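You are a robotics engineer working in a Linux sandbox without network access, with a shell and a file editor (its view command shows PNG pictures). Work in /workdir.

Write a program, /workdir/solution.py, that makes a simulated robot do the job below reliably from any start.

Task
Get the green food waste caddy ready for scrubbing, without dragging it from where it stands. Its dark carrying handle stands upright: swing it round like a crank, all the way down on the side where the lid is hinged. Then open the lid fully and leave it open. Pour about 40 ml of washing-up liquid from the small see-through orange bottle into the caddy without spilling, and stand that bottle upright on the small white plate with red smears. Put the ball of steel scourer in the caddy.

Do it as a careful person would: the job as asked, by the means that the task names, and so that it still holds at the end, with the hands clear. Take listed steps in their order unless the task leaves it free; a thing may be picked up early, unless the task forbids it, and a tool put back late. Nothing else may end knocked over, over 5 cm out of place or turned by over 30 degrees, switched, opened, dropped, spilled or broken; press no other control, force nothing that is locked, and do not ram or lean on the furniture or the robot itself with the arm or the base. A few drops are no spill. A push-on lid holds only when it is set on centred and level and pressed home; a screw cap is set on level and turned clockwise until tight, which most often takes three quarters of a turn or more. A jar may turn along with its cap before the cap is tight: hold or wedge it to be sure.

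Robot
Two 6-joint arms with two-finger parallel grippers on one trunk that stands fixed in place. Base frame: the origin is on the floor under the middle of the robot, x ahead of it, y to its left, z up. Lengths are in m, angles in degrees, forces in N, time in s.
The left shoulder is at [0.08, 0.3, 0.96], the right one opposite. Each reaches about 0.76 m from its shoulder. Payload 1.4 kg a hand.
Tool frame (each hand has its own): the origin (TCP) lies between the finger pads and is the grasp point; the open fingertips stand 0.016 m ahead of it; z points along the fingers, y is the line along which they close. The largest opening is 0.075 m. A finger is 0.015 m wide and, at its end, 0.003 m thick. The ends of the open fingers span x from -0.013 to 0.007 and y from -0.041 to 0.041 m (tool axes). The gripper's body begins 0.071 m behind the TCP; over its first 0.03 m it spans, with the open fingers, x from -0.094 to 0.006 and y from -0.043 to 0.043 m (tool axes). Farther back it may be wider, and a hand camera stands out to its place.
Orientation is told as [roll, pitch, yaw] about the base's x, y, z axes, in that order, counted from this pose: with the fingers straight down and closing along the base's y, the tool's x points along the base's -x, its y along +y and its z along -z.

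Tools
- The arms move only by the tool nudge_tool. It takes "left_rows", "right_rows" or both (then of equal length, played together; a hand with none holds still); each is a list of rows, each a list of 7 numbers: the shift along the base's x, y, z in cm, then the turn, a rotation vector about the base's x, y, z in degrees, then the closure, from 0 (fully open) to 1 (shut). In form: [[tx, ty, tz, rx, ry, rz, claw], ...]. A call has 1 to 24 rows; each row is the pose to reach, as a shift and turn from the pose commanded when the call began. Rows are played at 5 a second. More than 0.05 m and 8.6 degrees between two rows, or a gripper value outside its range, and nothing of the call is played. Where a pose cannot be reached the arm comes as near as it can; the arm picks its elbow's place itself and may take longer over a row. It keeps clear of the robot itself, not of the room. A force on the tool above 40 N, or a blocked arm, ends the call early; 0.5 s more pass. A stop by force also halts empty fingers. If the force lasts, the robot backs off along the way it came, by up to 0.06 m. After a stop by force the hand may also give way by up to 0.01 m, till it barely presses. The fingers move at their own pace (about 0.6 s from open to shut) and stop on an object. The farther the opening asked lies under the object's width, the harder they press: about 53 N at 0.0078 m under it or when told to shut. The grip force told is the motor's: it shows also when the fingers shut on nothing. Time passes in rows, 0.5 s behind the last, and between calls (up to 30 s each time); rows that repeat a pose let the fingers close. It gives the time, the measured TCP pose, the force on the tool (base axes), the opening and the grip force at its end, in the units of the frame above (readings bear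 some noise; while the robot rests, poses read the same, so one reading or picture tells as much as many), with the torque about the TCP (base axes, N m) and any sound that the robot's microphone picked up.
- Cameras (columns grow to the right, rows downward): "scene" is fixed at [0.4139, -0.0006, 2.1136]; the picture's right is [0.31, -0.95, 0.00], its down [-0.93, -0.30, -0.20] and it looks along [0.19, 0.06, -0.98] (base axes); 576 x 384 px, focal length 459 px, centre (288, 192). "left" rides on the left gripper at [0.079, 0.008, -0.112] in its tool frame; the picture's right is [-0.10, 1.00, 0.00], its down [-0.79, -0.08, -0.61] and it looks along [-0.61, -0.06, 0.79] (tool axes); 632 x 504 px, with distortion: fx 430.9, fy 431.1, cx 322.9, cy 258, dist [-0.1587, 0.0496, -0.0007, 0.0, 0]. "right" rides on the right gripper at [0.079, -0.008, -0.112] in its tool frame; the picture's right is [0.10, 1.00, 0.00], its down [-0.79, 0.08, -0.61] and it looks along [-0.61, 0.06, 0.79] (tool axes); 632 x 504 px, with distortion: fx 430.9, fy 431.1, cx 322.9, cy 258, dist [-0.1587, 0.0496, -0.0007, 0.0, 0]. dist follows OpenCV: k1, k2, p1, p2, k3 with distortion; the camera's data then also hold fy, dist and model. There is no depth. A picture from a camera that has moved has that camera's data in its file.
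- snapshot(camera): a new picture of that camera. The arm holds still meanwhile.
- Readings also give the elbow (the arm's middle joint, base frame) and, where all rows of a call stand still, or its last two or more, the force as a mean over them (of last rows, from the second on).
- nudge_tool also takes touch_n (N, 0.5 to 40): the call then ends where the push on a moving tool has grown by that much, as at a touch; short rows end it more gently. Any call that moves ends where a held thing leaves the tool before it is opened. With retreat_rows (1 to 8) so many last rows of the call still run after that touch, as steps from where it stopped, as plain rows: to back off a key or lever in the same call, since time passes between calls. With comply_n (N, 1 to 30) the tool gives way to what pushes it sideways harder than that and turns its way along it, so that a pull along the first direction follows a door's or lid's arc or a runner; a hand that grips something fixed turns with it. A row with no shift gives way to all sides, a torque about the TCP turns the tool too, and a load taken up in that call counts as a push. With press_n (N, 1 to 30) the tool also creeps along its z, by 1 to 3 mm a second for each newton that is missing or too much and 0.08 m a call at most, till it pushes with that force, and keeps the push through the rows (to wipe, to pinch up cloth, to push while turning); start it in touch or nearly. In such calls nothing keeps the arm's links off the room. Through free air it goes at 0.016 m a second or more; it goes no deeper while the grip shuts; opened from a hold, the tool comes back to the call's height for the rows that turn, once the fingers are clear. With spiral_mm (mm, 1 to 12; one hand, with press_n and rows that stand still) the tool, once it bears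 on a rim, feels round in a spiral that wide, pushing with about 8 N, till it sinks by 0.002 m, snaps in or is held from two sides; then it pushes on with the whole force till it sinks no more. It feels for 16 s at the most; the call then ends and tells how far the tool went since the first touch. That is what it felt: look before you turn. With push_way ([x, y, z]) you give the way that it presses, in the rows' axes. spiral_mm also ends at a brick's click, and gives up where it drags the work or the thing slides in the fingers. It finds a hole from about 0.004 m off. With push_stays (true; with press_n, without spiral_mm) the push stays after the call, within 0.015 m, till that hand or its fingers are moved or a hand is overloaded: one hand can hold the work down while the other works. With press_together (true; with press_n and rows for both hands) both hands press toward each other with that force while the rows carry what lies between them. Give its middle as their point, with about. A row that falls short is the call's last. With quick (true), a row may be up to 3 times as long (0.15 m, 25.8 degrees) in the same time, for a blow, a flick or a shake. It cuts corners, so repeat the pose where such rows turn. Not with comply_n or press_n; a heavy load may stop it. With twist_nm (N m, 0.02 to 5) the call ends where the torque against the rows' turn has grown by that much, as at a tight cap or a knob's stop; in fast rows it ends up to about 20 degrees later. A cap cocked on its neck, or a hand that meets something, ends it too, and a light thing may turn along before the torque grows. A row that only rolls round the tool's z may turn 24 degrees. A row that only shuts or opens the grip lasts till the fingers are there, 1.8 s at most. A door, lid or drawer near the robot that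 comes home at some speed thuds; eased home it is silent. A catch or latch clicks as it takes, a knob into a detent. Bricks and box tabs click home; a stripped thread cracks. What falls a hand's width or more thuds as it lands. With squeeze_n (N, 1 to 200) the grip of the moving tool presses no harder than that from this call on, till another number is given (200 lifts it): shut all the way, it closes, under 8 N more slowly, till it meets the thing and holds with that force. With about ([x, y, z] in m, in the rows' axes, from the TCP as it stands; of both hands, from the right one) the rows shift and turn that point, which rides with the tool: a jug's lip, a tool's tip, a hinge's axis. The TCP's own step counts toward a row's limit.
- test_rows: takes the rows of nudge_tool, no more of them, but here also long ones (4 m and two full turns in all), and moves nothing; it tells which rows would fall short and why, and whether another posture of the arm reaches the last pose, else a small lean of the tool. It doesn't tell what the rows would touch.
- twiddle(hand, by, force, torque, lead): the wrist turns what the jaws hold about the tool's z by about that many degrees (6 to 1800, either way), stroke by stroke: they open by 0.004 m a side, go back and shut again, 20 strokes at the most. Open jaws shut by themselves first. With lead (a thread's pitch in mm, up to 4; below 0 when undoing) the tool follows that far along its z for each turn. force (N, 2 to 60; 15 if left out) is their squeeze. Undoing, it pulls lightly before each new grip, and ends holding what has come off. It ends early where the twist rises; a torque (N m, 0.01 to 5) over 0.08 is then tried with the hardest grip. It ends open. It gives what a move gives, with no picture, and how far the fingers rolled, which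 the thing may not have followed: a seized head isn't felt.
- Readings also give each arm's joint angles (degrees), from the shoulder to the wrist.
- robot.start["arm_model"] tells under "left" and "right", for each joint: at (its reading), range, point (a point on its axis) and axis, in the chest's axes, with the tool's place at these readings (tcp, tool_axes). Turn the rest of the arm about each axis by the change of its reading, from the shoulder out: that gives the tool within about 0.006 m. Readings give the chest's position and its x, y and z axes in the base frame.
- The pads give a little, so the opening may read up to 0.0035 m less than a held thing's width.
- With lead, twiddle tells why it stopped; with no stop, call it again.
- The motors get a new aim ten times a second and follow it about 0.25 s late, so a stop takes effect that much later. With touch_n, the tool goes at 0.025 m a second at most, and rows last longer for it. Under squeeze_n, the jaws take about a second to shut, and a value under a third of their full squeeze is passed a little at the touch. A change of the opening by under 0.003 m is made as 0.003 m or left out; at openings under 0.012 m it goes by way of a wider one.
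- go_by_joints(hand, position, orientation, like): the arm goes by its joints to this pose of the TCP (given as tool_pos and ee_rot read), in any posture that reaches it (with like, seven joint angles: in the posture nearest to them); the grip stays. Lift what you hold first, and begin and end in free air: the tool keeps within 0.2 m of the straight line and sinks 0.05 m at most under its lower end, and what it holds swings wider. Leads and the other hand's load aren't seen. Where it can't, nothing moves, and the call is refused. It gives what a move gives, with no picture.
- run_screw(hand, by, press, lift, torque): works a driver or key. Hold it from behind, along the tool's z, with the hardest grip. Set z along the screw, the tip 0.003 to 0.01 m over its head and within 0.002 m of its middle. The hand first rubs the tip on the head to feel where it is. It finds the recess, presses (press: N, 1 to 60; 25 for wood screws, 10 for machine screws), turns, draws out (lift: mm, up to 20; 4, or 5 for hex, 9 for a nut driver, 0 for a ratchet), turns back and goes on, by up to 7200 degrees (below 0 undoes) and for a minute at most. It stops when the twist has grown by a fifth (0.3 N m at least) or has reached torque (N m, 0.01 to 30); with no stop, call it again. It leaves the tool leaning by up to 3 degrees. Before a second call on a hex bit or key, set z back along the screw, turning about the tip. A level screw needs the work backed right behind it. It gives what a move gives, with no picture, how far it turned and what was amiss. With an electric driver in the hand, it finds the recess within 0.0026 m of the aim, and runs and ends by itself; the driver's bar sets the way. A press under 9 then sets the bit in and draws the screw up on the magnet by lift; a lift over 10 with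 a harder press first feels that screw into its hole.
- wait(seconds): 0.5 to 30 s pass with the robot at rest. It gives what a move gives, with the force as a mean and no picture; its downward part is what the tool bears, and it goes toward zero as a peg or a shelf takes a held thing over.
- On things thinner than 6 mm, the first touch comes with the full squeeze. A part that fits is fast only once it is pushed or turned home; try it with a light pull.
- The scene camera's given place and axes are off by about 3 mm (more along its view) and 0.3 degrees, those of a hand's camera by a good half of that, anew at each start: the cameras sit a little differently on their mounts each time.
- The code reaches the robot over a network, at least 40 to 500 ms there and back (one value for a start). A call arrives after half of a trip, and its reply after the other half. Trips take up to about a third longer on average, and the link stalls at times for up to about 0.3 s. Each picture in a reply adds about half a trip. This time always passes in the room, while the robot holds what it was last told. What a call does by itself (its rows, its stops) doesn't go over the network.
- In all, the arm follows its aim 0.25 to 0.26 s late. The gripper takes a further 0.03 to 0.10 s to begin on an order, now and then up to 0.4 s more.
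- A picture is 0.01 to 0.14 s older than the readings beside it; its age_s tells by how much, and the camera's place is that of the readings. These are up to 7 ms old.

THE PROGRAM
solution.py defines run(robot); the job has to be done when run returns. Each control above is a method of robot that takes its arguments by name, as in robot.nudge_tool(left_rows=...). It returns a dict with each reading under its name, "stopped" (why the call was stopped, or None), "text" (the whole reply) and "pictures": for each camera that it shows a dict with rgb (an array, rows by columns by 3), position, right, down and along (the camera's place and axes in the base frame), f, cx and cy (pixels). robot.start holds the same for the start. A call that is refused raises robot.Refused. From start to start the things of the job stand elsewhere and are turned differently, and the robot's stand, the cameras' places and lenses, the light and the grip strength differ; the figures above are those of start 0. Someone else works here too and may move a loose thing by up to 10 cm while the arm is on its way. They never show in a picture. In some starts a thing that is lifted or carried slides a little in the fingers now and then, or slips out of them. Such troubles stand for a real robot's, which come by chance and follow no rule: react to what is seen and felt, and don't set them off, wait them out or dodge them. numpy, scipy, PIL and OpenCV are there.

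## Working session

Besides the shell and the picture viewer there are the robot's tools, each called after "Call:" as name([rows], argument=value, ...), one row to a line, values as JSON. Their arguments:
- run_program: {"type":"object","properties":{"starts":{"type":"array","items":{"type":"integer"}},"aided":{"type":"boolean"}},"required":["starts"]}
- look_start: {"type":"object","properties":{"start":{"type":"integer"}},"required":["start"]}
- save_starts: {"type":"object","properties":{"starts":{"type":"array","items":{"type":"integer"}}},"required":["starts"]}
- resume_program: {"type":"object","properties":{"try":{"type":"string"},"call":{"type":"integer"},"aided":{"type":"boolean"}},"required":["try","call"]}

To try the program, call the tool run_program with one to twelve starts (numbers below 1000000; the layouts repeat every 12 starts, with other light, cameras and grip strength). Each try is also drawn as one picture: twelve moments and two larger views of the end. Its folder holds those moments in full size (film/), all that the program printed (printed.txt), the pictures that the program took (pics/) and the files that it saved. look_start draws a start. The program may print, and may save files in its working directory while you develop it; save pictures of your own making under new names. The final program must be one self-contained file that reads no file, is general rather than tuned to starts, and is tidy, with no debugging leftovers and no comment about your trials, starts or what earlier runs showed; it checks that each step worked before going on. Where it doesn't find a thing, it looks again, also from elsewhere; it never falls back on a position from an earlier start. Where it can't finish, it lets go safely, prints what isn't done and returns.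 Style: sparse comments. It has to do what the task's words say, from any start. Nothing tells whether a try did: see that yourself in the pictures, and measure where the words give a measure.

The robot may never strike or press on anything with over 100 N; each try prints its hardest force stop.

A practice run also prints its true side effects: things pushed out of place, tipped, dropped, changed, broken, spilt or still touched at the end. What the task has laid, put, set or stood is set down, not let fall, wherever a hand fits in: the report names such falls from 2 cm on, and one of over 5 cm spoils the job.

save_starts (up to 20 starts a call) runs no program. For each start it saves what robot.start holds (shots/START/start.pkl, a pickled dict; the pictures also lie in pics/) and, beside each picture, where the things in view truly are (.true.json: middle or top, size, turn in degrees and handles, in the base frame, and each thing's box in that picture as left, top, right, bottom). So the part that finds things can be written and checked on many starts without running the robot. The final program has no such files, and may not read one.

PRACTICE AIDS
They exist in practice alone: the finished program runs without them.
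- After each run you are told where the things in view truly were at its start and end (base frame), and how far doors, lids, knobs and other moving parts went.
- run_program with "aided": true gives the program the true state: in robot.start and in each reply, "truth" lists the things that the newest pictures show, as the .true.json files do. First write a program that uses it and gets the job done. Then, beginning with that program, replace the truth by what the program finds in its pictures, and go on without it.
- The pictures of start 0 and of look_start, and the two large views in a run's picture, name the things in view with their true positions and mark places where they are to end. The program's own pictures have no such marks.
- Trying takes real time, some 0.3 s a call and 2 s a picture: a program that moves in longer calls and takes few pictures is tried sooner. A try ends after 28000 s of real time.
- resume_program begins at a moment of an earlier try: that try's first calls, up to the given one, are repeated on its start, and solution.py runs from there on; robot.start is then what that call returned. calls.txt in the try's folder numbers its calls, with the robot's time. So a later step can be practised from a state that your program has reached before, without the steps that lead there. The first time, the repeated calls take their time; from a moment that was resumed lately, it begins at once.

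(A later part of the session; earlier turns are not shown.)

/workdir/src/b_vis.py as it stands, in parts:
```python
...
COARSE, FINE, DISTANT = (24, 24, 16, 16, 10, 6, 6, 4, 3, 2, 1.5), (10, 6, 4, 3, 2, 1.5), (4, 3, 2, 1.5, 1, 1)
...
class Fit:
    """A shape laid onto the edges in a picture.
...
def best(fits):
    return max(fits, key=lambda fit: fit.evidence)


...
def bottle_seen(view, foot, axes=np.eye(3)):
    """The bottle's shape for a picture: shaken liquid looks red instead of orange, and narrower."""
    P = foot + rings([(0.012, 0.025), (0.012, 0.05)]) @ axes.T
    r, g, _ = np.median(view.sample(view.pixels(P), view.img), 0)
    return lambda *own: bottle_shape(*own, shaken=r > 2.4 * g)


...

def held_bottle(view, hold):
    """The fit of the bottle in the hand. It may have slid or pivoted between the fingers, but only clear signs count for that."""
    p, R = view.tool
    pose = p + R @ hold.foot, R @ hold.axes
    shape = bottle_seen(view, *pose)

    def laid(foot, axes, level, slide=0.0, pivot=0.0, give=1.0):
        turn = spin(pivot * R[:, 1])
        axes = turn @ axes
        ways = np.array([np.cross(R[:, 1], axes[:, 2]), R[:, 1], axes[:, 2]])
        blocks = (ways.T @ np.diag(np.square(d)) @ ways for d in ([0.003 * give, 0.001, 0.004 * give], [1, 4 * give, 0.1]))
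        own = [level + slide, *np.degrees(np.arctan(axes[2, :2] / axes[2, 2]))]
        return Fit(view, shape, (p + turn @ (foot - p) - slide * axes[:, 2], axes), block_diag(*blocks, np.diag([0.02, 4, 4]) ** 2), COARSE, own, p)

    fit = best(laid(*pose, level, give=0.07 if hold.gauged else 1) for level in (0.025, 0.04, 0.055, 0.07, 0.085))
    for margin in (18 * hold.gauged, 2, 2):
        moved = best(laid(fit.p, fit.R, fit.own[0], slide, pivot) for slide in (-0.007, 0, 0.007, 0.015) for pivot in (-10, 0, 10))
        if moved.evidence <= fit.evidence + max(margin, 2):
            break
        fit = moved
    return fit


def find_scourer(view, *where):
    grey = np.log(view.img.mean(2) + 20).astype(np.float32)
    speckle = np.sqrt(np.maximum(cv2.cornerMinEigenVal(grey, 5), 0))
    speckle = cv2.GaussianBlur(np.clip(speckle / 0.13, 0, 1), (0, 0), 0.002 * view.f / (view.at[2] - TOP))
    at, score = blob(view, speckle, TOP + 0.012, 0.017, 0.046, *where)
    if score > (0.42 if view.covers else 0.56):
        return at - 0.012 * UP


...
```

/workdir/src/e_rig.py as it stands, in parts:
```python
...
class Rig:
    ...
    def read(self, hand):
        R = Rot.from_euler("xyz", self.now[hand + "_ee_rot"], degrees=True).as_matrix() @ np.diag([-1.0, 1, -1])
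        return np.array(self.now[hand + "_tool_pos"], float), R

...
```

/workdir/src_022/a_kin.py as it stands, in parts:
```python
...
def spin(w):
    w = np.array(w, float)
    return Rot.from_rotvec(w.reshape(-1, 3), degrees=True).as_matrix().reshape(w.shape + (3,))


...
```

```bash
cd /workdir && cat dev/g2.py; echo ------; cat t.py; echo -----; cat runs/023_start57/log.txt | cut -c1-220 | tail -70
```

```text
exec(open('/workdir/dev/all.py').read())
np.set_printoptions(precision=1,suppress=True,linewidth=200)
def hv(f,hand,gap,mount): return hand_view(load(f),hand,gap,mount,lambda *p:p)
def mk(h,d): R=aim([0,d,0]); return Hold(-h*UP@R,R.T)
def spread(R,axes,s=(.003,.001,.004),r=(1.,4,.1)):
    ax=axes[:,2]; y=R[:,1]; d=np.cross(y,ax); A=np.array([d,y,ax]).T
    return block_diag(A@np.diag(np.square(s))@A.T,A@np.diag(np.square(r))@A.T,np.diag(np.square([.02,4,4])))
SETS=[('020_start48','left',['102','108','117','121'],mk(.084,18)),('020_start49','right',['095'],mk(.066,20)),('022_start49','right',['126','134','138','151','159','174'],mk(.066,20)),('015_start11','right',['097','104','114','140','146'],mk(.066,20))]
def views():
    for run,hand,ids,hold in SETS:
        mount=mount_of(hv(pics(run,hand)[0],hand,.0749,0),.0749)
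        for i in ids: yield run,i,hv(f'/workdir/runs/{run}/pics/{i}_{hand}.png',hand,.0664,mount),hold
def wide(v,hold,hs=(.066,.076,.086),dips=(10,20,30)):
    p,R=v.tool; F=[]
    for h in hs:
      for dip in dips:
        hold=mk(h,dip); axes=R@hold.axes; foot=p+R@hold.foot; up=UP@axes; sl=np.degrees(np.arctan(up[:2]/up[2]))
        F+= [Fit(v,bottle_seen(v,foot,axes),(foot,axes),spread(R,axes),COARSE,[l,*sl],p) for l in (.045,.075)]
    return sorted(F,key=lambda f:-f.evidence)
def tell(v,fit):
    p,R=v.tool; up=upward(*fit.own[1:3])
    return 'ev %.0f sup %.2f tcp %s dip %.1f ml %.1f tilt %.1f lean %.1f'%(fit.evidence,fit.support,1e3*(p-fit.p)@fit.R,np.degrees(np.arcsin(-fit.R[:,2]@R[:,2])),volume(fit.own[0],up),angle(up,UP),angle(up,UP)-angle(fit.R[:,2],UP))
------
exec(open('/workdir/dev/g3.py').read())
def variant(gd,ga,gp,margin):
  def held(view, hold):
    p, R = view.tool
    pose = p + R @ hold.foot, R @ hold.axes
    shape = bottle_seen(view, *pose)
    def laid(foot, axes, level, slide=0.0, pivot=0.0, give=(.003,.004,4)):
        turn = spin(pivot * R[:, 1]); axes = turn @ axes
        ways = np.array([np.cross(R[:, 1], axes[:, 2]), R[:, 1], axes[:, 2]])
        blocks = (ways.T @ np.diag(np.square(d)) @ ways for d in ([give[0], 0.001, give[1]], [1, give[2], 0.1]))
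        own = [level + slide, *np.degrees(np.arctan(axes[2, :2] / axes[2, 2]))]
        return Fit(view, shape, (p + turn @ (foot - p) - slide * axes[:, 2], axes), block_diag(*blocks, np.diag([0.02, 4, 4]) ** 2), COARSE, own, p)
    fit = best(laid(*pose, level, give=(gd,ga,gp) if hold.gauged else (.003,.004,4)) for level in (0.04, 0.055, 0.07, 0.085))
    for m in (margin * hold.gauged, 2, 2):
        moved = best(laid(fit.p, fit.R, fit.own[0], slide, pivot) for slide in (-0.006, 0, 0.007) for pivot in (-8, 0, 8))
        if moved.evidence <= fit.evidence + max(m, 2): break
        fit = moved
    return fit
  return held
trial(['023_start%d'%s for s in (52,53,56,57,58)],variant(*eval(sys.argv[1])))
-----
#8 t45 l cad ok sup 0.75 n 120 surp 0.5 x [ 0.1 -0.7  0.9  0.3 -0.2 -0. ] own [94.  0.] sd [2.9 2.2 1.1]
#9 t49 l cad ok sup 0.76 n 122 surp 0.4 x [-0.6  0.5  0.6 -0.3  0.1 -0.2] own [94.  0.] sd [3.1 1.8 1.2]
#10 t51 l cad ok sup 0.78 n 116 surp 0.4 x [-0.6  0.2  0.2  0.1  0.  -0.4] own [94.  0.] sd [3.3 1.7 1.2]
#11 t55 l cad ok sup 0.81 n 108 surp 0.2 x [ 0.1 -0.1  0.5  0.   0.  -0.1] own [94.   7.8] sd [3.3 1.6 1.6]
#12 t58 l cad ok sup 0.86 n 106 surp 1.0 x [ 2.7 -1.6  0.2  0.3  0.4 -0.1] own [94.   9.7] sd [2.3 0.9 1.5]
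#13 t61 l cad ok sup 0.77 n 149 surp 0.5 x [-0.3 -0.2 -0.5  0.2  0.  -0.4] own [94.  37.1] sd [1.9 1.  1. ]
#14 t66 l cad ok sup 0.80 n 165 surp 1.6 x [ 3.7  1.7  0.2  0.1 -0.8  0.7] own [94.  68.8] sd [2.1 2.1 0.6]
#15 t70 l cad ok sup 0.71 n 113 surp 1.4 x [-1.4 -0.9  0.1 -0.  -0.  -0.1] own [ 94.  107.1] sd [2.1 2.6 0.7]
  glance {'pla': [483, -275], 'bot': [657, -260], 'sco': [533, 199], 'can': [764, -192]}
#16 t76 survey sup 0.78 cad [503. -10.] yaw 155.0 own [ 91.9 107.3]
plans: grip l 3.09; grip r 0.00; pour l 0.13; pour l 0.00; pour r 0.26; pour r 0.00
#17 t84 r bot ok sup 0.73 n 244 surp 2.1 x [-3.8 -7.6 13.  -0.4 -3.1  0.7] own [69.2] sd [1.7 1.4 0.6]
#18 t88 r bot ok sup 0.69 n 295 surp 0.4 x [-0.8  0.4  0.3 -0.  -0.1  0.1] own [68.6] sd [0.7 0.8 0.3]
#19 t92 r bot ok sup 0.63 n 326 surp 0.6 x [ 1.1  1.9 -0.2 -0.2  0.1 -0. ] own [69.6] sd [0.4 0.4 0.1]
#20 t104 gauge sup 0.67 tcp [ 0.2 -0.4 63.6 21.1] lev 68.8 ml 220.9 tilt 1.5 (thought 1.6) gap 67.9
plans: pour r 0.19; pour r 0.00; pour r 0.23; pour r 0.12; right r 0.26
#21 t121 gauge sup 0.72 tcp [ 0.2 -0.1 63.6 21.2] lev 68.7 ml 220.6 tilt 2.6 (thought 0.2) gap 67.9
  probe true [48] seeming 52.9 leaned 50.5 upright
#22 t127 r cad ok sup 0.81 n 74 surp 1.5 x [-0.2  1.4  5.2  3.2 -1.  -0.7] own [ 91.9 107.3] sd [4.8 2.  1.7]
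#23 t130 gauge sup 0.69 tcp [ 2.1  0.3 63.3 21.1] lev 68.4 ml 218.2 tilt 51.2 (thought 51.8) gap 67.3
  probe true [52] seeming 51.6 leaned 51.0 tilted
  probe true [84] seeming 83.5 leaned 82.9 course 79.1/0.8 82.1/0.8 82.9/0.8 82.9/0.8 82.9/0.8
#24 t151 gauge sup 0.69 tcp [ 2.  -0.3 63.3 21.2] lev 61.5 ml 197.2 tilt 2.1 (thought 1.0) gap 66.7
round: due 40.0 model 15.1 got 23.5 ml 220.6 brim 78.5 late 1.3 poured 23.5
  probe true [54] seeming 54.1 leaned 54.6 upright
#25 t159 gauge sup 0.65 tcp [ 2.1 -0.3 63.3 21.2] lev 62.3 ml 198.9 tilt 53.8 (thought 54.2) gap 66.7
  probe true [54] seeming 54.0 leaned 53.6 tilted
  probe true [84] seeming 83.5 leaned 83.1 course 81.4/0.8 84.4/0.9 84.4/0.8 84.4/0.8 84.4/0.8
#26 t178 gauge sup 0.69 tcp [ 2.  -0.4 63.3 21.3] lev 59.3 ml 189.8 tilt 2.3 (thought 1.3) gap 66.7
round: due 16.5 model 11.7 got 7.4 ml 197.2 brim 80.8 late 0.4 poured 30.9
  probe true [54] seeming 54.1 leaned 54.7 upright
#27 t186 gauge sup 0.73 tcp [ 4.   0.  65.6 21.9] lev 62.4 ml 199.1 tilt 53.6 (thought 54.1) gap 66.7
  probe true [54] seeming 53.9 leaned 53.4 tilted
  glance {'pla': [483, -275], 'sco': [533, 199], 'can': [764, -192]}
#28 t205 survey sup 0.79 cad [503. -10.] yaw 155.0 own [ 91.8 107.3]
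#29 t210 gauge sup 0.69 tcp [ 2.7 -0.1 68.7 22.1] lev 58.1 ml 185.8 tilt 1.8 (thought 1.0) gap 66.3
plans: pour r 0.59; pour r 0.59; pour r 0.53; pour r 0.53; right r 0.00
#30 t227 gauge sup 0.65 tcp [ 2.2 -0.  74.2 24.7] lev 58.7 ml 187.8 tilt 3.5 (thought 3.3) gap 66.3
  probe true [57] seeming 57.9 leaned 57.8 upright
#31 t234 r cad ok sup 0.84 n 92 surp 0.9 x [-0.7 -0.6 -1.   1.  -0.2 -0.5] own [ 91.8 107.3] sd [4.7 2.4 2.5]
#32 t237 gauge sup 0.74 tcp [ 2.2  0.5 74.2 24.8] lev 58.6 ml 186.2 tilt 57.8 (thought 57.6) gap 66.3
  probe true [58] seeming 57.4 leaned 57.5 tilted
  glance {'pla': [483, -275], 'sco': [533, 199], 'can': [764, -192]}
#33 t253 survey sup 0.79 cad [503. -10.] yaw 155.0 own [ 91.8 107.3]
#34 t258 gauge sup 0.68 tcp [ 2.1 -0.  74.3 24.8] lev 57.9 ml 185.3 tilt 1.0 (thought 1.3) gap 66.3
plans: pour r 0.86; pour r 0.86; pour r 0.86; pour r 0.86; right r 0.00
#35 t273 gauge sup 0.67 tcp [ 1.3 -0.4 75.7 34.1] lev 59.5 ml 190.4 tilt 9.7 (thought 9.1) gap 66.3
  probe true [57] seeming 56.7 leaned 56.6 upright
#36 t281 r cad ok sup 0.88 n 95 surp 1.5 x [ 1.1 -3.2  1.2  1.5 -0.8 -0.5] own [ 91.8 107.3] sd [4.1 1.4 2.4]
#37 t284 gauge sup 0.68 tcp [ 1.3  0.1 75.7 34.1] lev 61.1 ml 193.4 tilt 58.7 (thought 57.4) gap 66.3
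  probe true [59] seeming 57.2 leaned 58.5 tilted
  glance {'pla': [483, -275], 'sco': [533, 199], 'can': [764, -192]}
#38 t300 survey sup 0.78 cad [503. -10.] yaw 155.0 own [ 91.9 107.3]
Trouble: there is no free spot for the bottle
  glance {'pla': [483, -275], 'sco': [533, 199], 'can': [764, -192]}
  glance {'pla': [483, -275], 'sco': [533, 199], 'can': [764, -192]}
#39 t304 survey sup 0.78 cad [503. -10.] yaw 155.0 own [ 91.9 107.3]
Trouble: there is no free spot for the bottle
  glance {'pla': [483, -275], 'sco': [533, 199], 'can': [764, -192]}
plans: pour r 1.86; pour r 1.86; pour l 0.05; pour l 0.00; pour r 0.23; pour r 0.00; pour r 1.86; pour r 1.86; pour l 0.10; pour l 0.00; pour r 0.33; pour r 0.00; stand r 0.00
  glance {'pla': [483, -275], 'sco': [533, 199], 'can': [764, -191]}
#40 t318 gauge sup 0.66 tcp [ 1.3 -0.6 75.7 34.1] lev 59.4 ml 190.3 tilt 0.8 (thought 0.4) gap 66.3
STOP t324 stopped in row 3 (right hand): the force on the tool changed by as much as was asked; the  []
#41 t328 r bot ok sup 0.62 n 250 surp 1.6 x [-7.4  2.  -1.5 -0.5  0.4  0.2] own [62.] sd [0.9 1.7 1.5]
  glance {'pla': [483, -275], 'sco': [533, 199], 'can': [764, -192], 'bot': [650, -248]}
#42 t332 survey sup 0.77 cad [503. -10.] yaw 155.0 own [ 92.  107.3]
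Not done: the washing-up liquid is not poured
Not done: the bottle is not on the plate
Not done: the scourer is not in the caddy
About 31 ml poured.
```

```bash
cd /workdir && grep -h -E "^round|course" runs/023_start5{3,6,8}/log.txt | cut -c1-200; for s in 50 51 55; do echo == $s; grep -v glance runs/020_start$s/log.txt | cut -c1-200 | sed -n 8,30p; done
```

```text
  probe true [80] seeming 79.5 leaned 79.0 course 75.5/0.8 78.3/0.8 78.9/0.8 79.0/0.8 79.0/0.8 79.0/0.8
round: due 40.0 model 16.7 got 20.8 ml 257.9 brim 74.6 late 0.6 poured 20.8
  probe true [81] seeming 80.9 leaned 80.4 course 77.8/0.8 80.2/0.8 81.1/0.8 81.0/0.8 81.0/0.8
round: due 19.2 model 13.9 got 15.7 ml 237.1 brim 76.8 late 0.9 poured 36.5
  probe true [80] seeming 80.0 leaned 79.6 course 77.3/0.9 79.8/0.9 79.9/0.8 80.5/0.9
round: due 3.5 model 3.0 got 3.2 ml 221.4 brim 78.4 late 1.0 poured 39.7
  probe true [80] seeming 79.2 leaned 79.2 course 74.9/0.9 77.8/0.8 79.1/0.9 79.2/0.7 79.2/0.9
round: due 40.0 model 17.4 got 21.7 ml 260.8 brim 74.3 late 0.7 poured 21.7
  probe true [81] seeming 80.2 leaned 80.2 course 76.7/0.8 80.2/0.9 80.2/0.8 80.8/0.9 80.9/0.8
round: due 18.3 model 13.9 got 12.8 ml 239.1 brim 76.6 late 0.5 poured 34.5
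  probe true [80] seeming 79.7 leaned 79.8 course 77.2/0.8 79.6/0.8 80.3/0.8 80.2/0.9 80.2/0.8 80.2/0.8
round: due 5.5 model 5.9 got 5.5 ml 226.3 brim 77.9 late 0.4 poured 40.0
  probe true [85] seeming 83.9 leaned 84.5 course 80.9/0.9 83.5/0.8 84.5/0.9 84.5/0.8 84.5/0.9
round: due 40.0 model 15.9 got 15.8 ml 204.5 brim 80.1 late -0.0 poured 15.8
  probe true [87] seeming 85.7 leaned 86.3 course 82.0/0.9 84.8/0.8 86.2/0.9 86.2/0.8 86.2/0.8 86.2/0.8
round: due 24.2 model 18.6 got 13.7 ml 188.7 brim 81.6 late -0.8 poured 29.5
  probe true [88] seeming 86.5 leaned 87.1 course 82.0/0.8 85.6/0.8 86.2/0.8 86.3/0.9 86.3/0.8 86.3/0.8
round: due 10.5 model 10.9 got 10.7 ml 174.9 brim 82.9 late -0.8 poured 40.2
== 50
plans: hook l 1.04; hook l 1.19; hook r 3.05; hook r 2.99; pinch l 0.00; pinch r 0.86
#7 t38 l cad ok sup 0.83 n 232 surp 0.5 x [ 2.   0.5  1.7 -0.2 -0.2 -0.3] own [93.9  0. ] sd [1.4 1.1 0.4]
#8 t44 r cad ok sup 0.75 n 204 surp 1.5 x [-2.6 -0.7  3.4 -1.8 -3.1  1.2] own [94.1  0. ] sd [1.7 1.3 0.7]
#9 t48 l cad ok sup 0.76 n 306 surp 0.5 x [-0.6  0.5  0.1 -0.  -0.1 -0.4] own [93.8  0. ] sd [0.7 0.5 0.2]
#10 t48 r cad ok sup 0.70 n 231 surp 0.9 x [ 1.7  0.   0.   0.6 -0.2  0.3] own [93.7  0. ] sd [1.  0.7 0.4]
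#11 t52 l cad ok sup 0.76 n 320 surp 0.5 x [ 0.1  0.5 -0.  -0.  -0.1 -0.4] own [93.8  0. ] sd [0.6 0.4 0.2]
#12 t52 r cad ok sup 0.70 n 235 surp 0.7 x [ 0.9 -0.8 -0.6  0.2 -0.1  0.2] own [93.5  0. ] sd [0.9 0.6 0.3]
#13 t59 l cad ok sup 0.75 n 263 surp 1.6 x [ 0.9 -1.4  1.3 -0.   0.1 -0.1] own [93.9 -0.1] sd [0.6 0.4 0.2]
#14 t59 r cad ok sup 0.78 n 221 surp 1.7 x [-0.  -1.  -0.1  0.   0.  -0. ] own [93.3 -0.3] sd [0.7 0.7 0.2]
#15 t72 survey sup 0.93 cad [673.4  22.1] yaw 119.4 own [94.8 -1. ]
plans: hook l 1.23; hook l 1.21; hook r 2.99; hook r 2.98; pinch l 0.00; pinch r 0.94
#16 t81 l cad ok sup 0.77 n 262 surp 0.5 x [ 1.4  0.7  0.1 -0.   0.2 -0.4] own [94.1  0. ] sd [1.5 1.  0.3]
#17 t86 r cad ok sup 0.73 n 197 surp 0.5 x [-1.1 -0.6 -0.3 -0.4 -0.4 -0. ] own [94.  0.] sd [1.7 1.3 0.7]
#18 t91 l cad ok sup 0.76 n 320 surp 0.7 x [ 0.3  0.2  0.4 -0.1 -0.4 -0.4] own [94.1  0. ] sd [0.7 0.4 0.2]
#19 t91 r cad ok sup 0.79 n 234 surp 1.2 x [ 1.5 -0.5 -0.6  0.7 -0.4  0.5] own [93.4  0. ] sd [0.7 0.5 0.3]
#20 t95 l cad ok sup 0.77 n 332 surp 0.7 x [ 0.   0.3  0.6  0.1 -0.1 -0.6] own [93.9  0. ] sd [0.5 0.4 0.2]
#21 t95 r cad ok sup 0.72 n 234 surp 0.8 x [ 0.6 -0.7  0.2  0.2 -0.1  0.2] own [93.3  0. ] sd [0.8 0.5 0.3]
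#22 t101 l cad ok sup 0.75 n 332 surp 1.6 x [-0.4 -0.2 -0.2 -0.1  0.2 -0.5] own [93.8 -0. ] sd [0.8 0.4 0.2]
#23 t101 r cad ok sup 0.80 n 235 surp 1.9 x [-2.5 -0.3 -0.3 -0.  -0.1 -0.2] own [93.  -0.1] sd [0.6 0.5 0.2]
#24 t114 survey sup 0.92 cad [674.   21.5] yaw 117.3 own [95.2 -1. ]
plans: hook l 1.22; hook l 0.95; hook r 3.00; hook r 2.99; pinch l 0.00; pinch r 0.75
#25 t124 l cad ok sup 0.83 n 226 surp 0.4 x [ 0.3 -0.2  0.7  0.1 -0.1 -0.3] own [93.9  0. ] sd [1.3 0.9 0.3]
#26 t128 r cad ok sup 0.76 n 207 surp 0.4 x [-1.6  0.4 -0.2 -0.1 -0.2  0.1] own [94.2  0. ] sd [1.7 1.4 0.7]
== 51
plans: hook l 1.01; hook l 1.14; hook r 2.46; hook r 2.07; pinch l 0.00; pinch r 0.00
#7 t48 l cad ok sup 0.78 n 278 surp 2.1 x [-2.7 -6.9  6.1  0.9 -1.7 -0.5] own [93.9  0. ] sd [1.4 0.8 0.4]
#8 t54 r cad ok sup 0.76 n 253 surp 1.7 x [-3.7  1.1  9.3  0.8 -2.5 -0.8] own [93.9  0. ] sd [1.4 1.2 0.5]
#9 t61 l cad ok sup 0.74 n 307 surp 0.8 x [-1.1  0.5  0.9 -0.4 -0.3  0.1] own [93.7  0. ] sd [0.8 0.5 0.2]
#10 t61 r cad ok sup 0.74 n 267 surp 0.9 x [ 0.1 -0.8  1.   0.4 -0.   0.3] own [94.1  0. ] sd [0.8 0.4 0.2]
#11 t67 l cad ok sup 0.75 n 319 surp 0.5 x [-0.8  0.8 -0.4 -0.1 -0.2  0.2] own [93.4  0. ] sd [0.6 0.4 0.2]
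#12 t67 r cad ok sup 0.70 n 273 surp 0.8 x [ 0.1  0.1  0.2  0.2 -0.   0.1] own [94.2  0. ] sd [0.7 0.4 0.2]
#13 t76 l cad ok sup 0.72 n 305 surp 1.7 x [ 2.1 -0.7  1.3  0.   0.1 -0.5] own [93.6 -0. ] sd [0.6 0.5 0.2]
#14 t76 r cad ok sup 0.70 n 277 surp 1.7 x [ 0.3  0.1  1.6  0.3 -0.4 -0.1] own [93.5 -0.2] sd [0.6 0.4 0.2]
#15 t91 survey sup 0.88 cad [545.9  57.1] yaw 103.7 own [93.2  0.5]
plans: hook l 0.94; hook l 1.04; hook r 2.25; hook r 1.82; pinch l 0.00; pinch r 0.00
#16 t101 l cad ok sup 0.83 n 208 surp 1.5 x [-1.6 -4.1 -0.   1.  -0.3 -0.4] own [93.7  0. ] sd [1.8 0.9 0.4]
#17 t107 r cad ok sup 0.70 n 221 surp 1.2 x [-3.6 -0.8  0.5  0.1 -0.3 -0.1] own [94.1  0. ] sd [1.9 1.  0.9]
#18 t113 l cad ok sup 0.75 n 292 surp 1.1 x [-1.2 -0.1  1.  -0.5 -0.3 -0.3] own [93.9  0. ] sd [1.  0.4 0.2]
#19 t113 r cad ok sup 0.69 n 235 surp 1.1 x [-0.7 -0.4  0.9  0.6  0.1 -0.5] own [93.9  0. ] sd [0.8 0.5 0.3]
#20 t119 l cad ok sup 0.75 n 308 surp 0.9 x [ 0.7  1.1 -0.3 -0.2 -0.1 -0.3] own [93.9  0. ] sd [0.7 0.4 0.2]
#21 t119 r cad ok sup 0.65 n 248 surp 0.7 x [-0.3 -0.5  0.8  0.3 -0.2 -0.2] own [93.6  0. ] sd [0.6 0.4 0.2]
#22 t128 l cad ok sup 0.74 n 298 surp 2.0 x [ 1.1 -2.   1.1  0.1  0.2 -0.3] own [94.2 -0. ] sd [0.8 0.4 0.2]
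#23 t128 r cad ok sup 0.62 n 289 surp 1.7 x [-0.8 -1.5  0.4 -0.2 -0.4  0.3] own [93.5 -0.4] sd [0.8 0.6 0.2]
#24 t142 survey sup 0.88 cad [545.9  57.1] yaw 103.7 own [93.2  0.7]
plans: hook l 0.81; hook l 0.99; hook r 2.31; hook r 1.85; pinch l 0.00; pinch r 0.00
#25 t152 l cad ok sup 0.73 n 255 surp 0.8 x [-0.6 -1.5  1.2 -0.2 -0.3  0.3] own [93.8  0. ] sd [2.3 0.7 0.8]
#26 t158 r cad ok sup 0.81 n 243 surp 1.1 x [-1.2 -1.   0.7  0.9 -0.5 -0. ] own [93.7  0. ] sd [1.6 0.6 0.4]
== 55
plans: hook l 2.39; hook l 2.52; hook r 1.96; hook r 2.10; pinch l 0.07; pinch r 0.00
#7 t41 l cad ok sup 0.79 n 227 surp 2.9 x [-14.7   6.    9.7   0.3  -3.1  -2.3] own [93.5  0. ] sd [1.9 0.9 0.7]
#8 t46 r cad ok sup 0.74 n 220 surp 0.8 x [ 2.3  2.7  0.4  0.4  0.3 -0.4] own [94.  0.] sd [1.6 0.6 0.4]
#9 t51 l cad ok sup 0.71 n 270 surp 0.8 x [-0.7  1.3  1.3  0.2 -0.3  0.1] own [93.4  0. ] sd [0.9 0.6 0.2]
#10 t51 r cad ok sup 0.68 n 289 surp 0.5 x [-0.8 -0.6  1.1 -0.1 -0.2  0.1] own [93.7  0. ] sd [0.9 0.4 0.2]
#11 t55 l cad ok sup 0.69 n 277 surp 0.5 x [-0.1  0.  -0.1 -0.  -0.   0. ] own [93.5  0. ] sd [0.7 0.4 0.2]
#12 t55 r cad ok sup 0.67 n 298 surp 0.4 x [ 0.  -0.2  0.2  0.  -0.1  0.2] own [93.7  0. ] sd [0.7 0.4 0.2]
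#13 t60 l cad ok sup 0.58 n 270 surp 1.7 x [ 0.2 -0.2  1.1 -0.  -0.2  0.4] own [93.3  0.1] sd [0.8 0.6 0.2]
#14 t60 r cad ok sup 0.66 n 259 surp 1.6 x [ 0.2 -0.1  0.4  0.3  0.3 -0.3] own [94.1 -0.3] sd [0.4 0.4 0.2]
#15 t73 survey sup 0.90 cad [634.5  86. ] yaw 72.3 own [95.4  0.7]
plans: hook l 2.38; hook l 2.89; hook r 2.05; hook r 2.12; pinch l 0.02; pinch r 0.00
#16 t83 l cad ok sup 0.73 n 220 surp 1.1 x [-4.2  3.   0.5  0.1 -0.5 -0.3] own [93.6  0. ] sd [2.  1.  0.8]
#17 t88 r cad ok sup 0.79 n 231 surp 0.7 x [ 2.   1.5 -1.3  0.3  0.3 -0. ] own [94.1  0. ] sd [1.1 0.9 1. ]
#18 t92 l cad ok sup 0.71 n 269 surp 0.8 x [-0.5  1.   1.6 -0.  -0.3  0. ] own [93.6  0. ] sd [0.9 0.5 0.2]
#19 t92 r cad ok sup 0.76 n 246 surp 0.7 x [-0.6  0.5  2.3 -0.2  0.  -0.2] own [94.2  0. ] sd [0.5 0.5 0.3]
#20 t96 l cad ok sup 0.70 n 281 surp 0.7 x [ 0.3  1.5 -0.4  0.  -0.2 -0.1] own [93.5  0. ] sd [0.7 0.4 0.2]
#21 t96 r cad ok sup 0.74 n 254 surp 0.3 x [-0.1 -0.1  0.  -0.   0.1 -0.2] own [94.3  0. ] sd [0.4 0.4 0.3]
#22 t103 l cad ok sup 0.63 n 297 surp 1.8 x [-0.9 -0.6  0.2  0.  -0.   0.2] own [93.1  0.1] sd [0.6 0.5 0.2]
#23 t103 r cad ok sup 0.63 n 297 surp 1.6 x [-0.2  0.   0.7  0.  -0.1 -0.1] own [94.2 -0.2] sd [0.5 0.5 0.2]
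#24 t116 survey sup 0.87 cad [635.4  86.3] yaw 73.7 own [94.9  0.9]
plans: hook l 2.15; hook l 2.61; hook r 1.99; hook r 2.65; pinch l 0.02; pinch r 0.00
#25 t125 l cad ok sup 0.74 n 219 surp 0.8 x [-2.6  1.4  0.9  0.4 -0.2 -0.1] own [93.8  0. ] sd [1.9 0.9 0.8]
#26 t130 r cad ok sup 0.75 n 243 surp 0.4 x [ 1.3  0.7 -0.4  0.2 -0.2  0.2] own [93.8  0. ] sd [1.6 0.8 0.7]
```

```bash
cd /workdir && python3 - <<'E'
import re
s=open('src/b_vis.py').read()
a=s.index('def held_bottle'); b=s.index('def find_scourer')
s=s[:a]+'''def held_bottle(view, hold):
    """The fit of the bottle in the hand. It may have slid or pivoted between the fingers, but only clear signs count for that."""
    p, R = view.tool
    pose = p + R @ hold.foot, R @ hold.axes
    shape = bottle_seen(view, *pose)

    def laid(foot, axes, level, slide=0.0, pivot=0.0, known=False):
        turn = spin(pivot * R[:, 1])
        axes = turn @ axes
        ways = np.array([np.cross(R[:, 1], axes[:, 2]), R[:, 1], axes[:, 2]])
        spreads = ([0.0005, 0.001, 0.003], [1, 0.7, 0.1]) if known else ([0.003, 0.001, 0.004], [1, 4, 0.1])
        doubt = block_diag(*(ways.T @ np.diag(np.square(d)) @ ways for d in spreads), np.diag([0.02, 4, 4]) ** 2)
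        own = [level + slide, *np.degrees(np.arctan(axes[2, :2] / axes[2, 2]))]
        return Fit(view, shape, (p + turn @ (foot - p) - slide * axes[:, 2], axes), doubt, COARSE, own, p)

    fit = best(laid(*pose, level, known=hold.gauged) for level in (0.025, 0.04, 0.055, 0.07, 0.085))
    for margin in (8 if hold.gauged else 2, 2, 2):
        moved = best(laid(fit.p, fit.R, fit.own[0], slide, pivot) for slide in (-0.006, 0, 0.007, 0.015) for pivot in (-8, 0, 8))
        if moved.evidence <= fit.evidence + margin:
            break
        fit = moved
    return fit


'''+s[b:]
open('src/b_vis.py','w').write(s)
E
sed -n 1,200p runs/020_start51/moves.txt | grep -v snap | sed -n 18,40p | cut -c1-330
```

```text
sed: can't read runs/020_start51/moves.txt: No such file or directory
```

```bash
cd /workdir && ls runs/020_start51/fit0{09,10,11,12,13,14}* && python3 dev/mont.py 2 1 runs/020_start51/fit0{11,12,13,14}* && cat dev/mont.py
```

```text
runs/020_start51/fit009_lcad.jpg
runs/020_start51/fit010_rcad.jpg
runs/020_start51/fit011_lcad.jpg
runs/020_start51/fit012_rcad.jpg
runs/020_start51/fit013_lcad.jpg
runs/020_start51/fit014_rcad.jpg
import sys,glob
from PIL import Image, ImageDraw
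# usage: mont.py cols scale files...
cols=int(sys.argv[1]); sc=float(sys.argv[2]); fs=sys.argv[3:]
ims=[]
for f in fs:
    im=Image.open(f).convert('RGB')
    if ('left' in f or 'right' in f) and 'pics' in f: im=im.rotate(180)
    im=im.resize((int(im.width*sc),int(im.height*sc)),Image.BICUBIC)
    ImageDraw.Draw(im).text((3,3),'/'.join(f.split('/')[-3::2]),fill=(255,255,0)); ims.append(im)
w=max(i.width for i in ims);h=max(i.height for i in ims)
W=Image.new('RGB',(w*cols,h*((len(ims)+cols-1)//cols)))
for k,i in enumerate(ims): W.paste(i,(w*(k%cols),h*(k//cols)))
W.save('/workdir/m.png')
```

View /workdir/m.png

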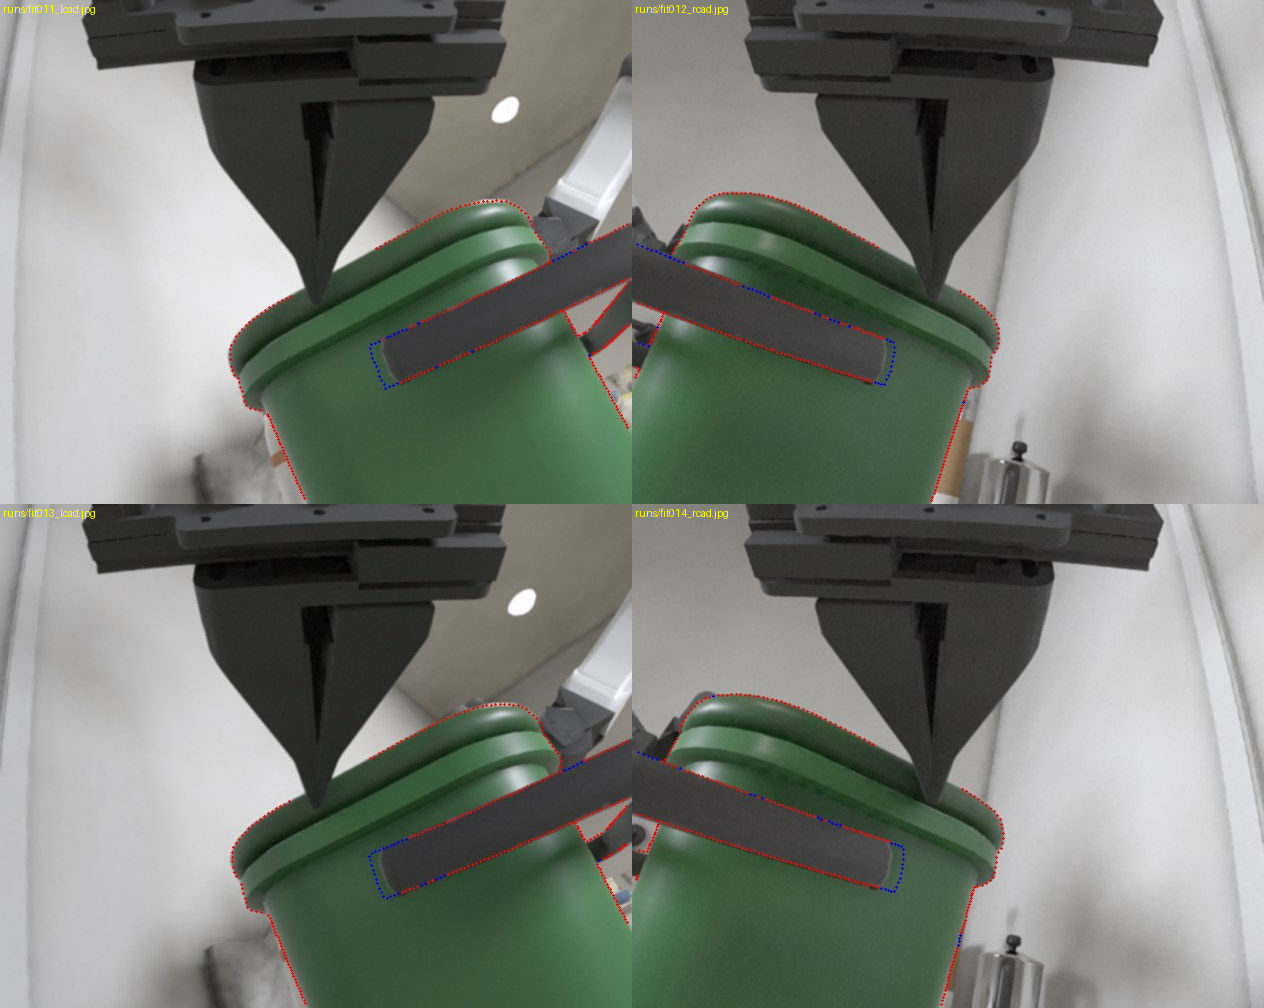

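```bash
cd /workdir && ls runs/020_start51 | head -20; sed -n 30,62p runs/020_start51/calls.txt | cut -c1-250
```

```text
calls.txt
film
film.png
fit001_scene.jpg
fit002_lcad.jpg
fit003_lcad.jpg
fit004_lcad.jpg
fit005_lcad.jpg
fit006_scene.jpg
fit007_lcad.jpg
fit008_rcad.jpg
fit009_lcad.jpg
fit010_rcad.jpg
fit011_lcad.jpg
fit012_rcad.jpg
fit013_lcad.jpg
fit014_rcad.jpg
fit015_scene.jpg
fit016_lcad.jpg
fit017_rcad.jpg
30 58.4 s nudge_tool
31 59.5 s nudge_tool
32 60.6 s nudge_tool
33 61.1 s snapshot
34 61.8 s snapshot
35 63.5 s nudge_tool
36 64.6 s nudge_tool
37 65.7 s nudge_tool
38 66.8 s nudge_tool
39 67.3 s snapshot
40 68.0 s snapshot
41 69.5 s nudge_tool
42 70.6 s nudge_tool
43 71.8 s nudge_tool
44 72.9 s nudge_tool
45 74.5 s nudge_tool
46 76.2 s nudge_tool
47 76.6 s snapshot
48 77.4 s snapshot
49 82.2 s nudge_tool
50 84.9 s nudge_tool
51 87.6 s nudge_tool
52 90.6 s nudge_tool
53 91.0 s snapshot
54 98.2 s nudge_tool
55 101.0 s nudge_tool
56 101.4 s snapshot
57 103.4 s nudge_tool
58 106.8 s nudge_tool
59 107.2 s snapshot
60 109.7 s nudge_tool
61 110.8 s nudge_tool
62 112.0 s nudge_tool
```

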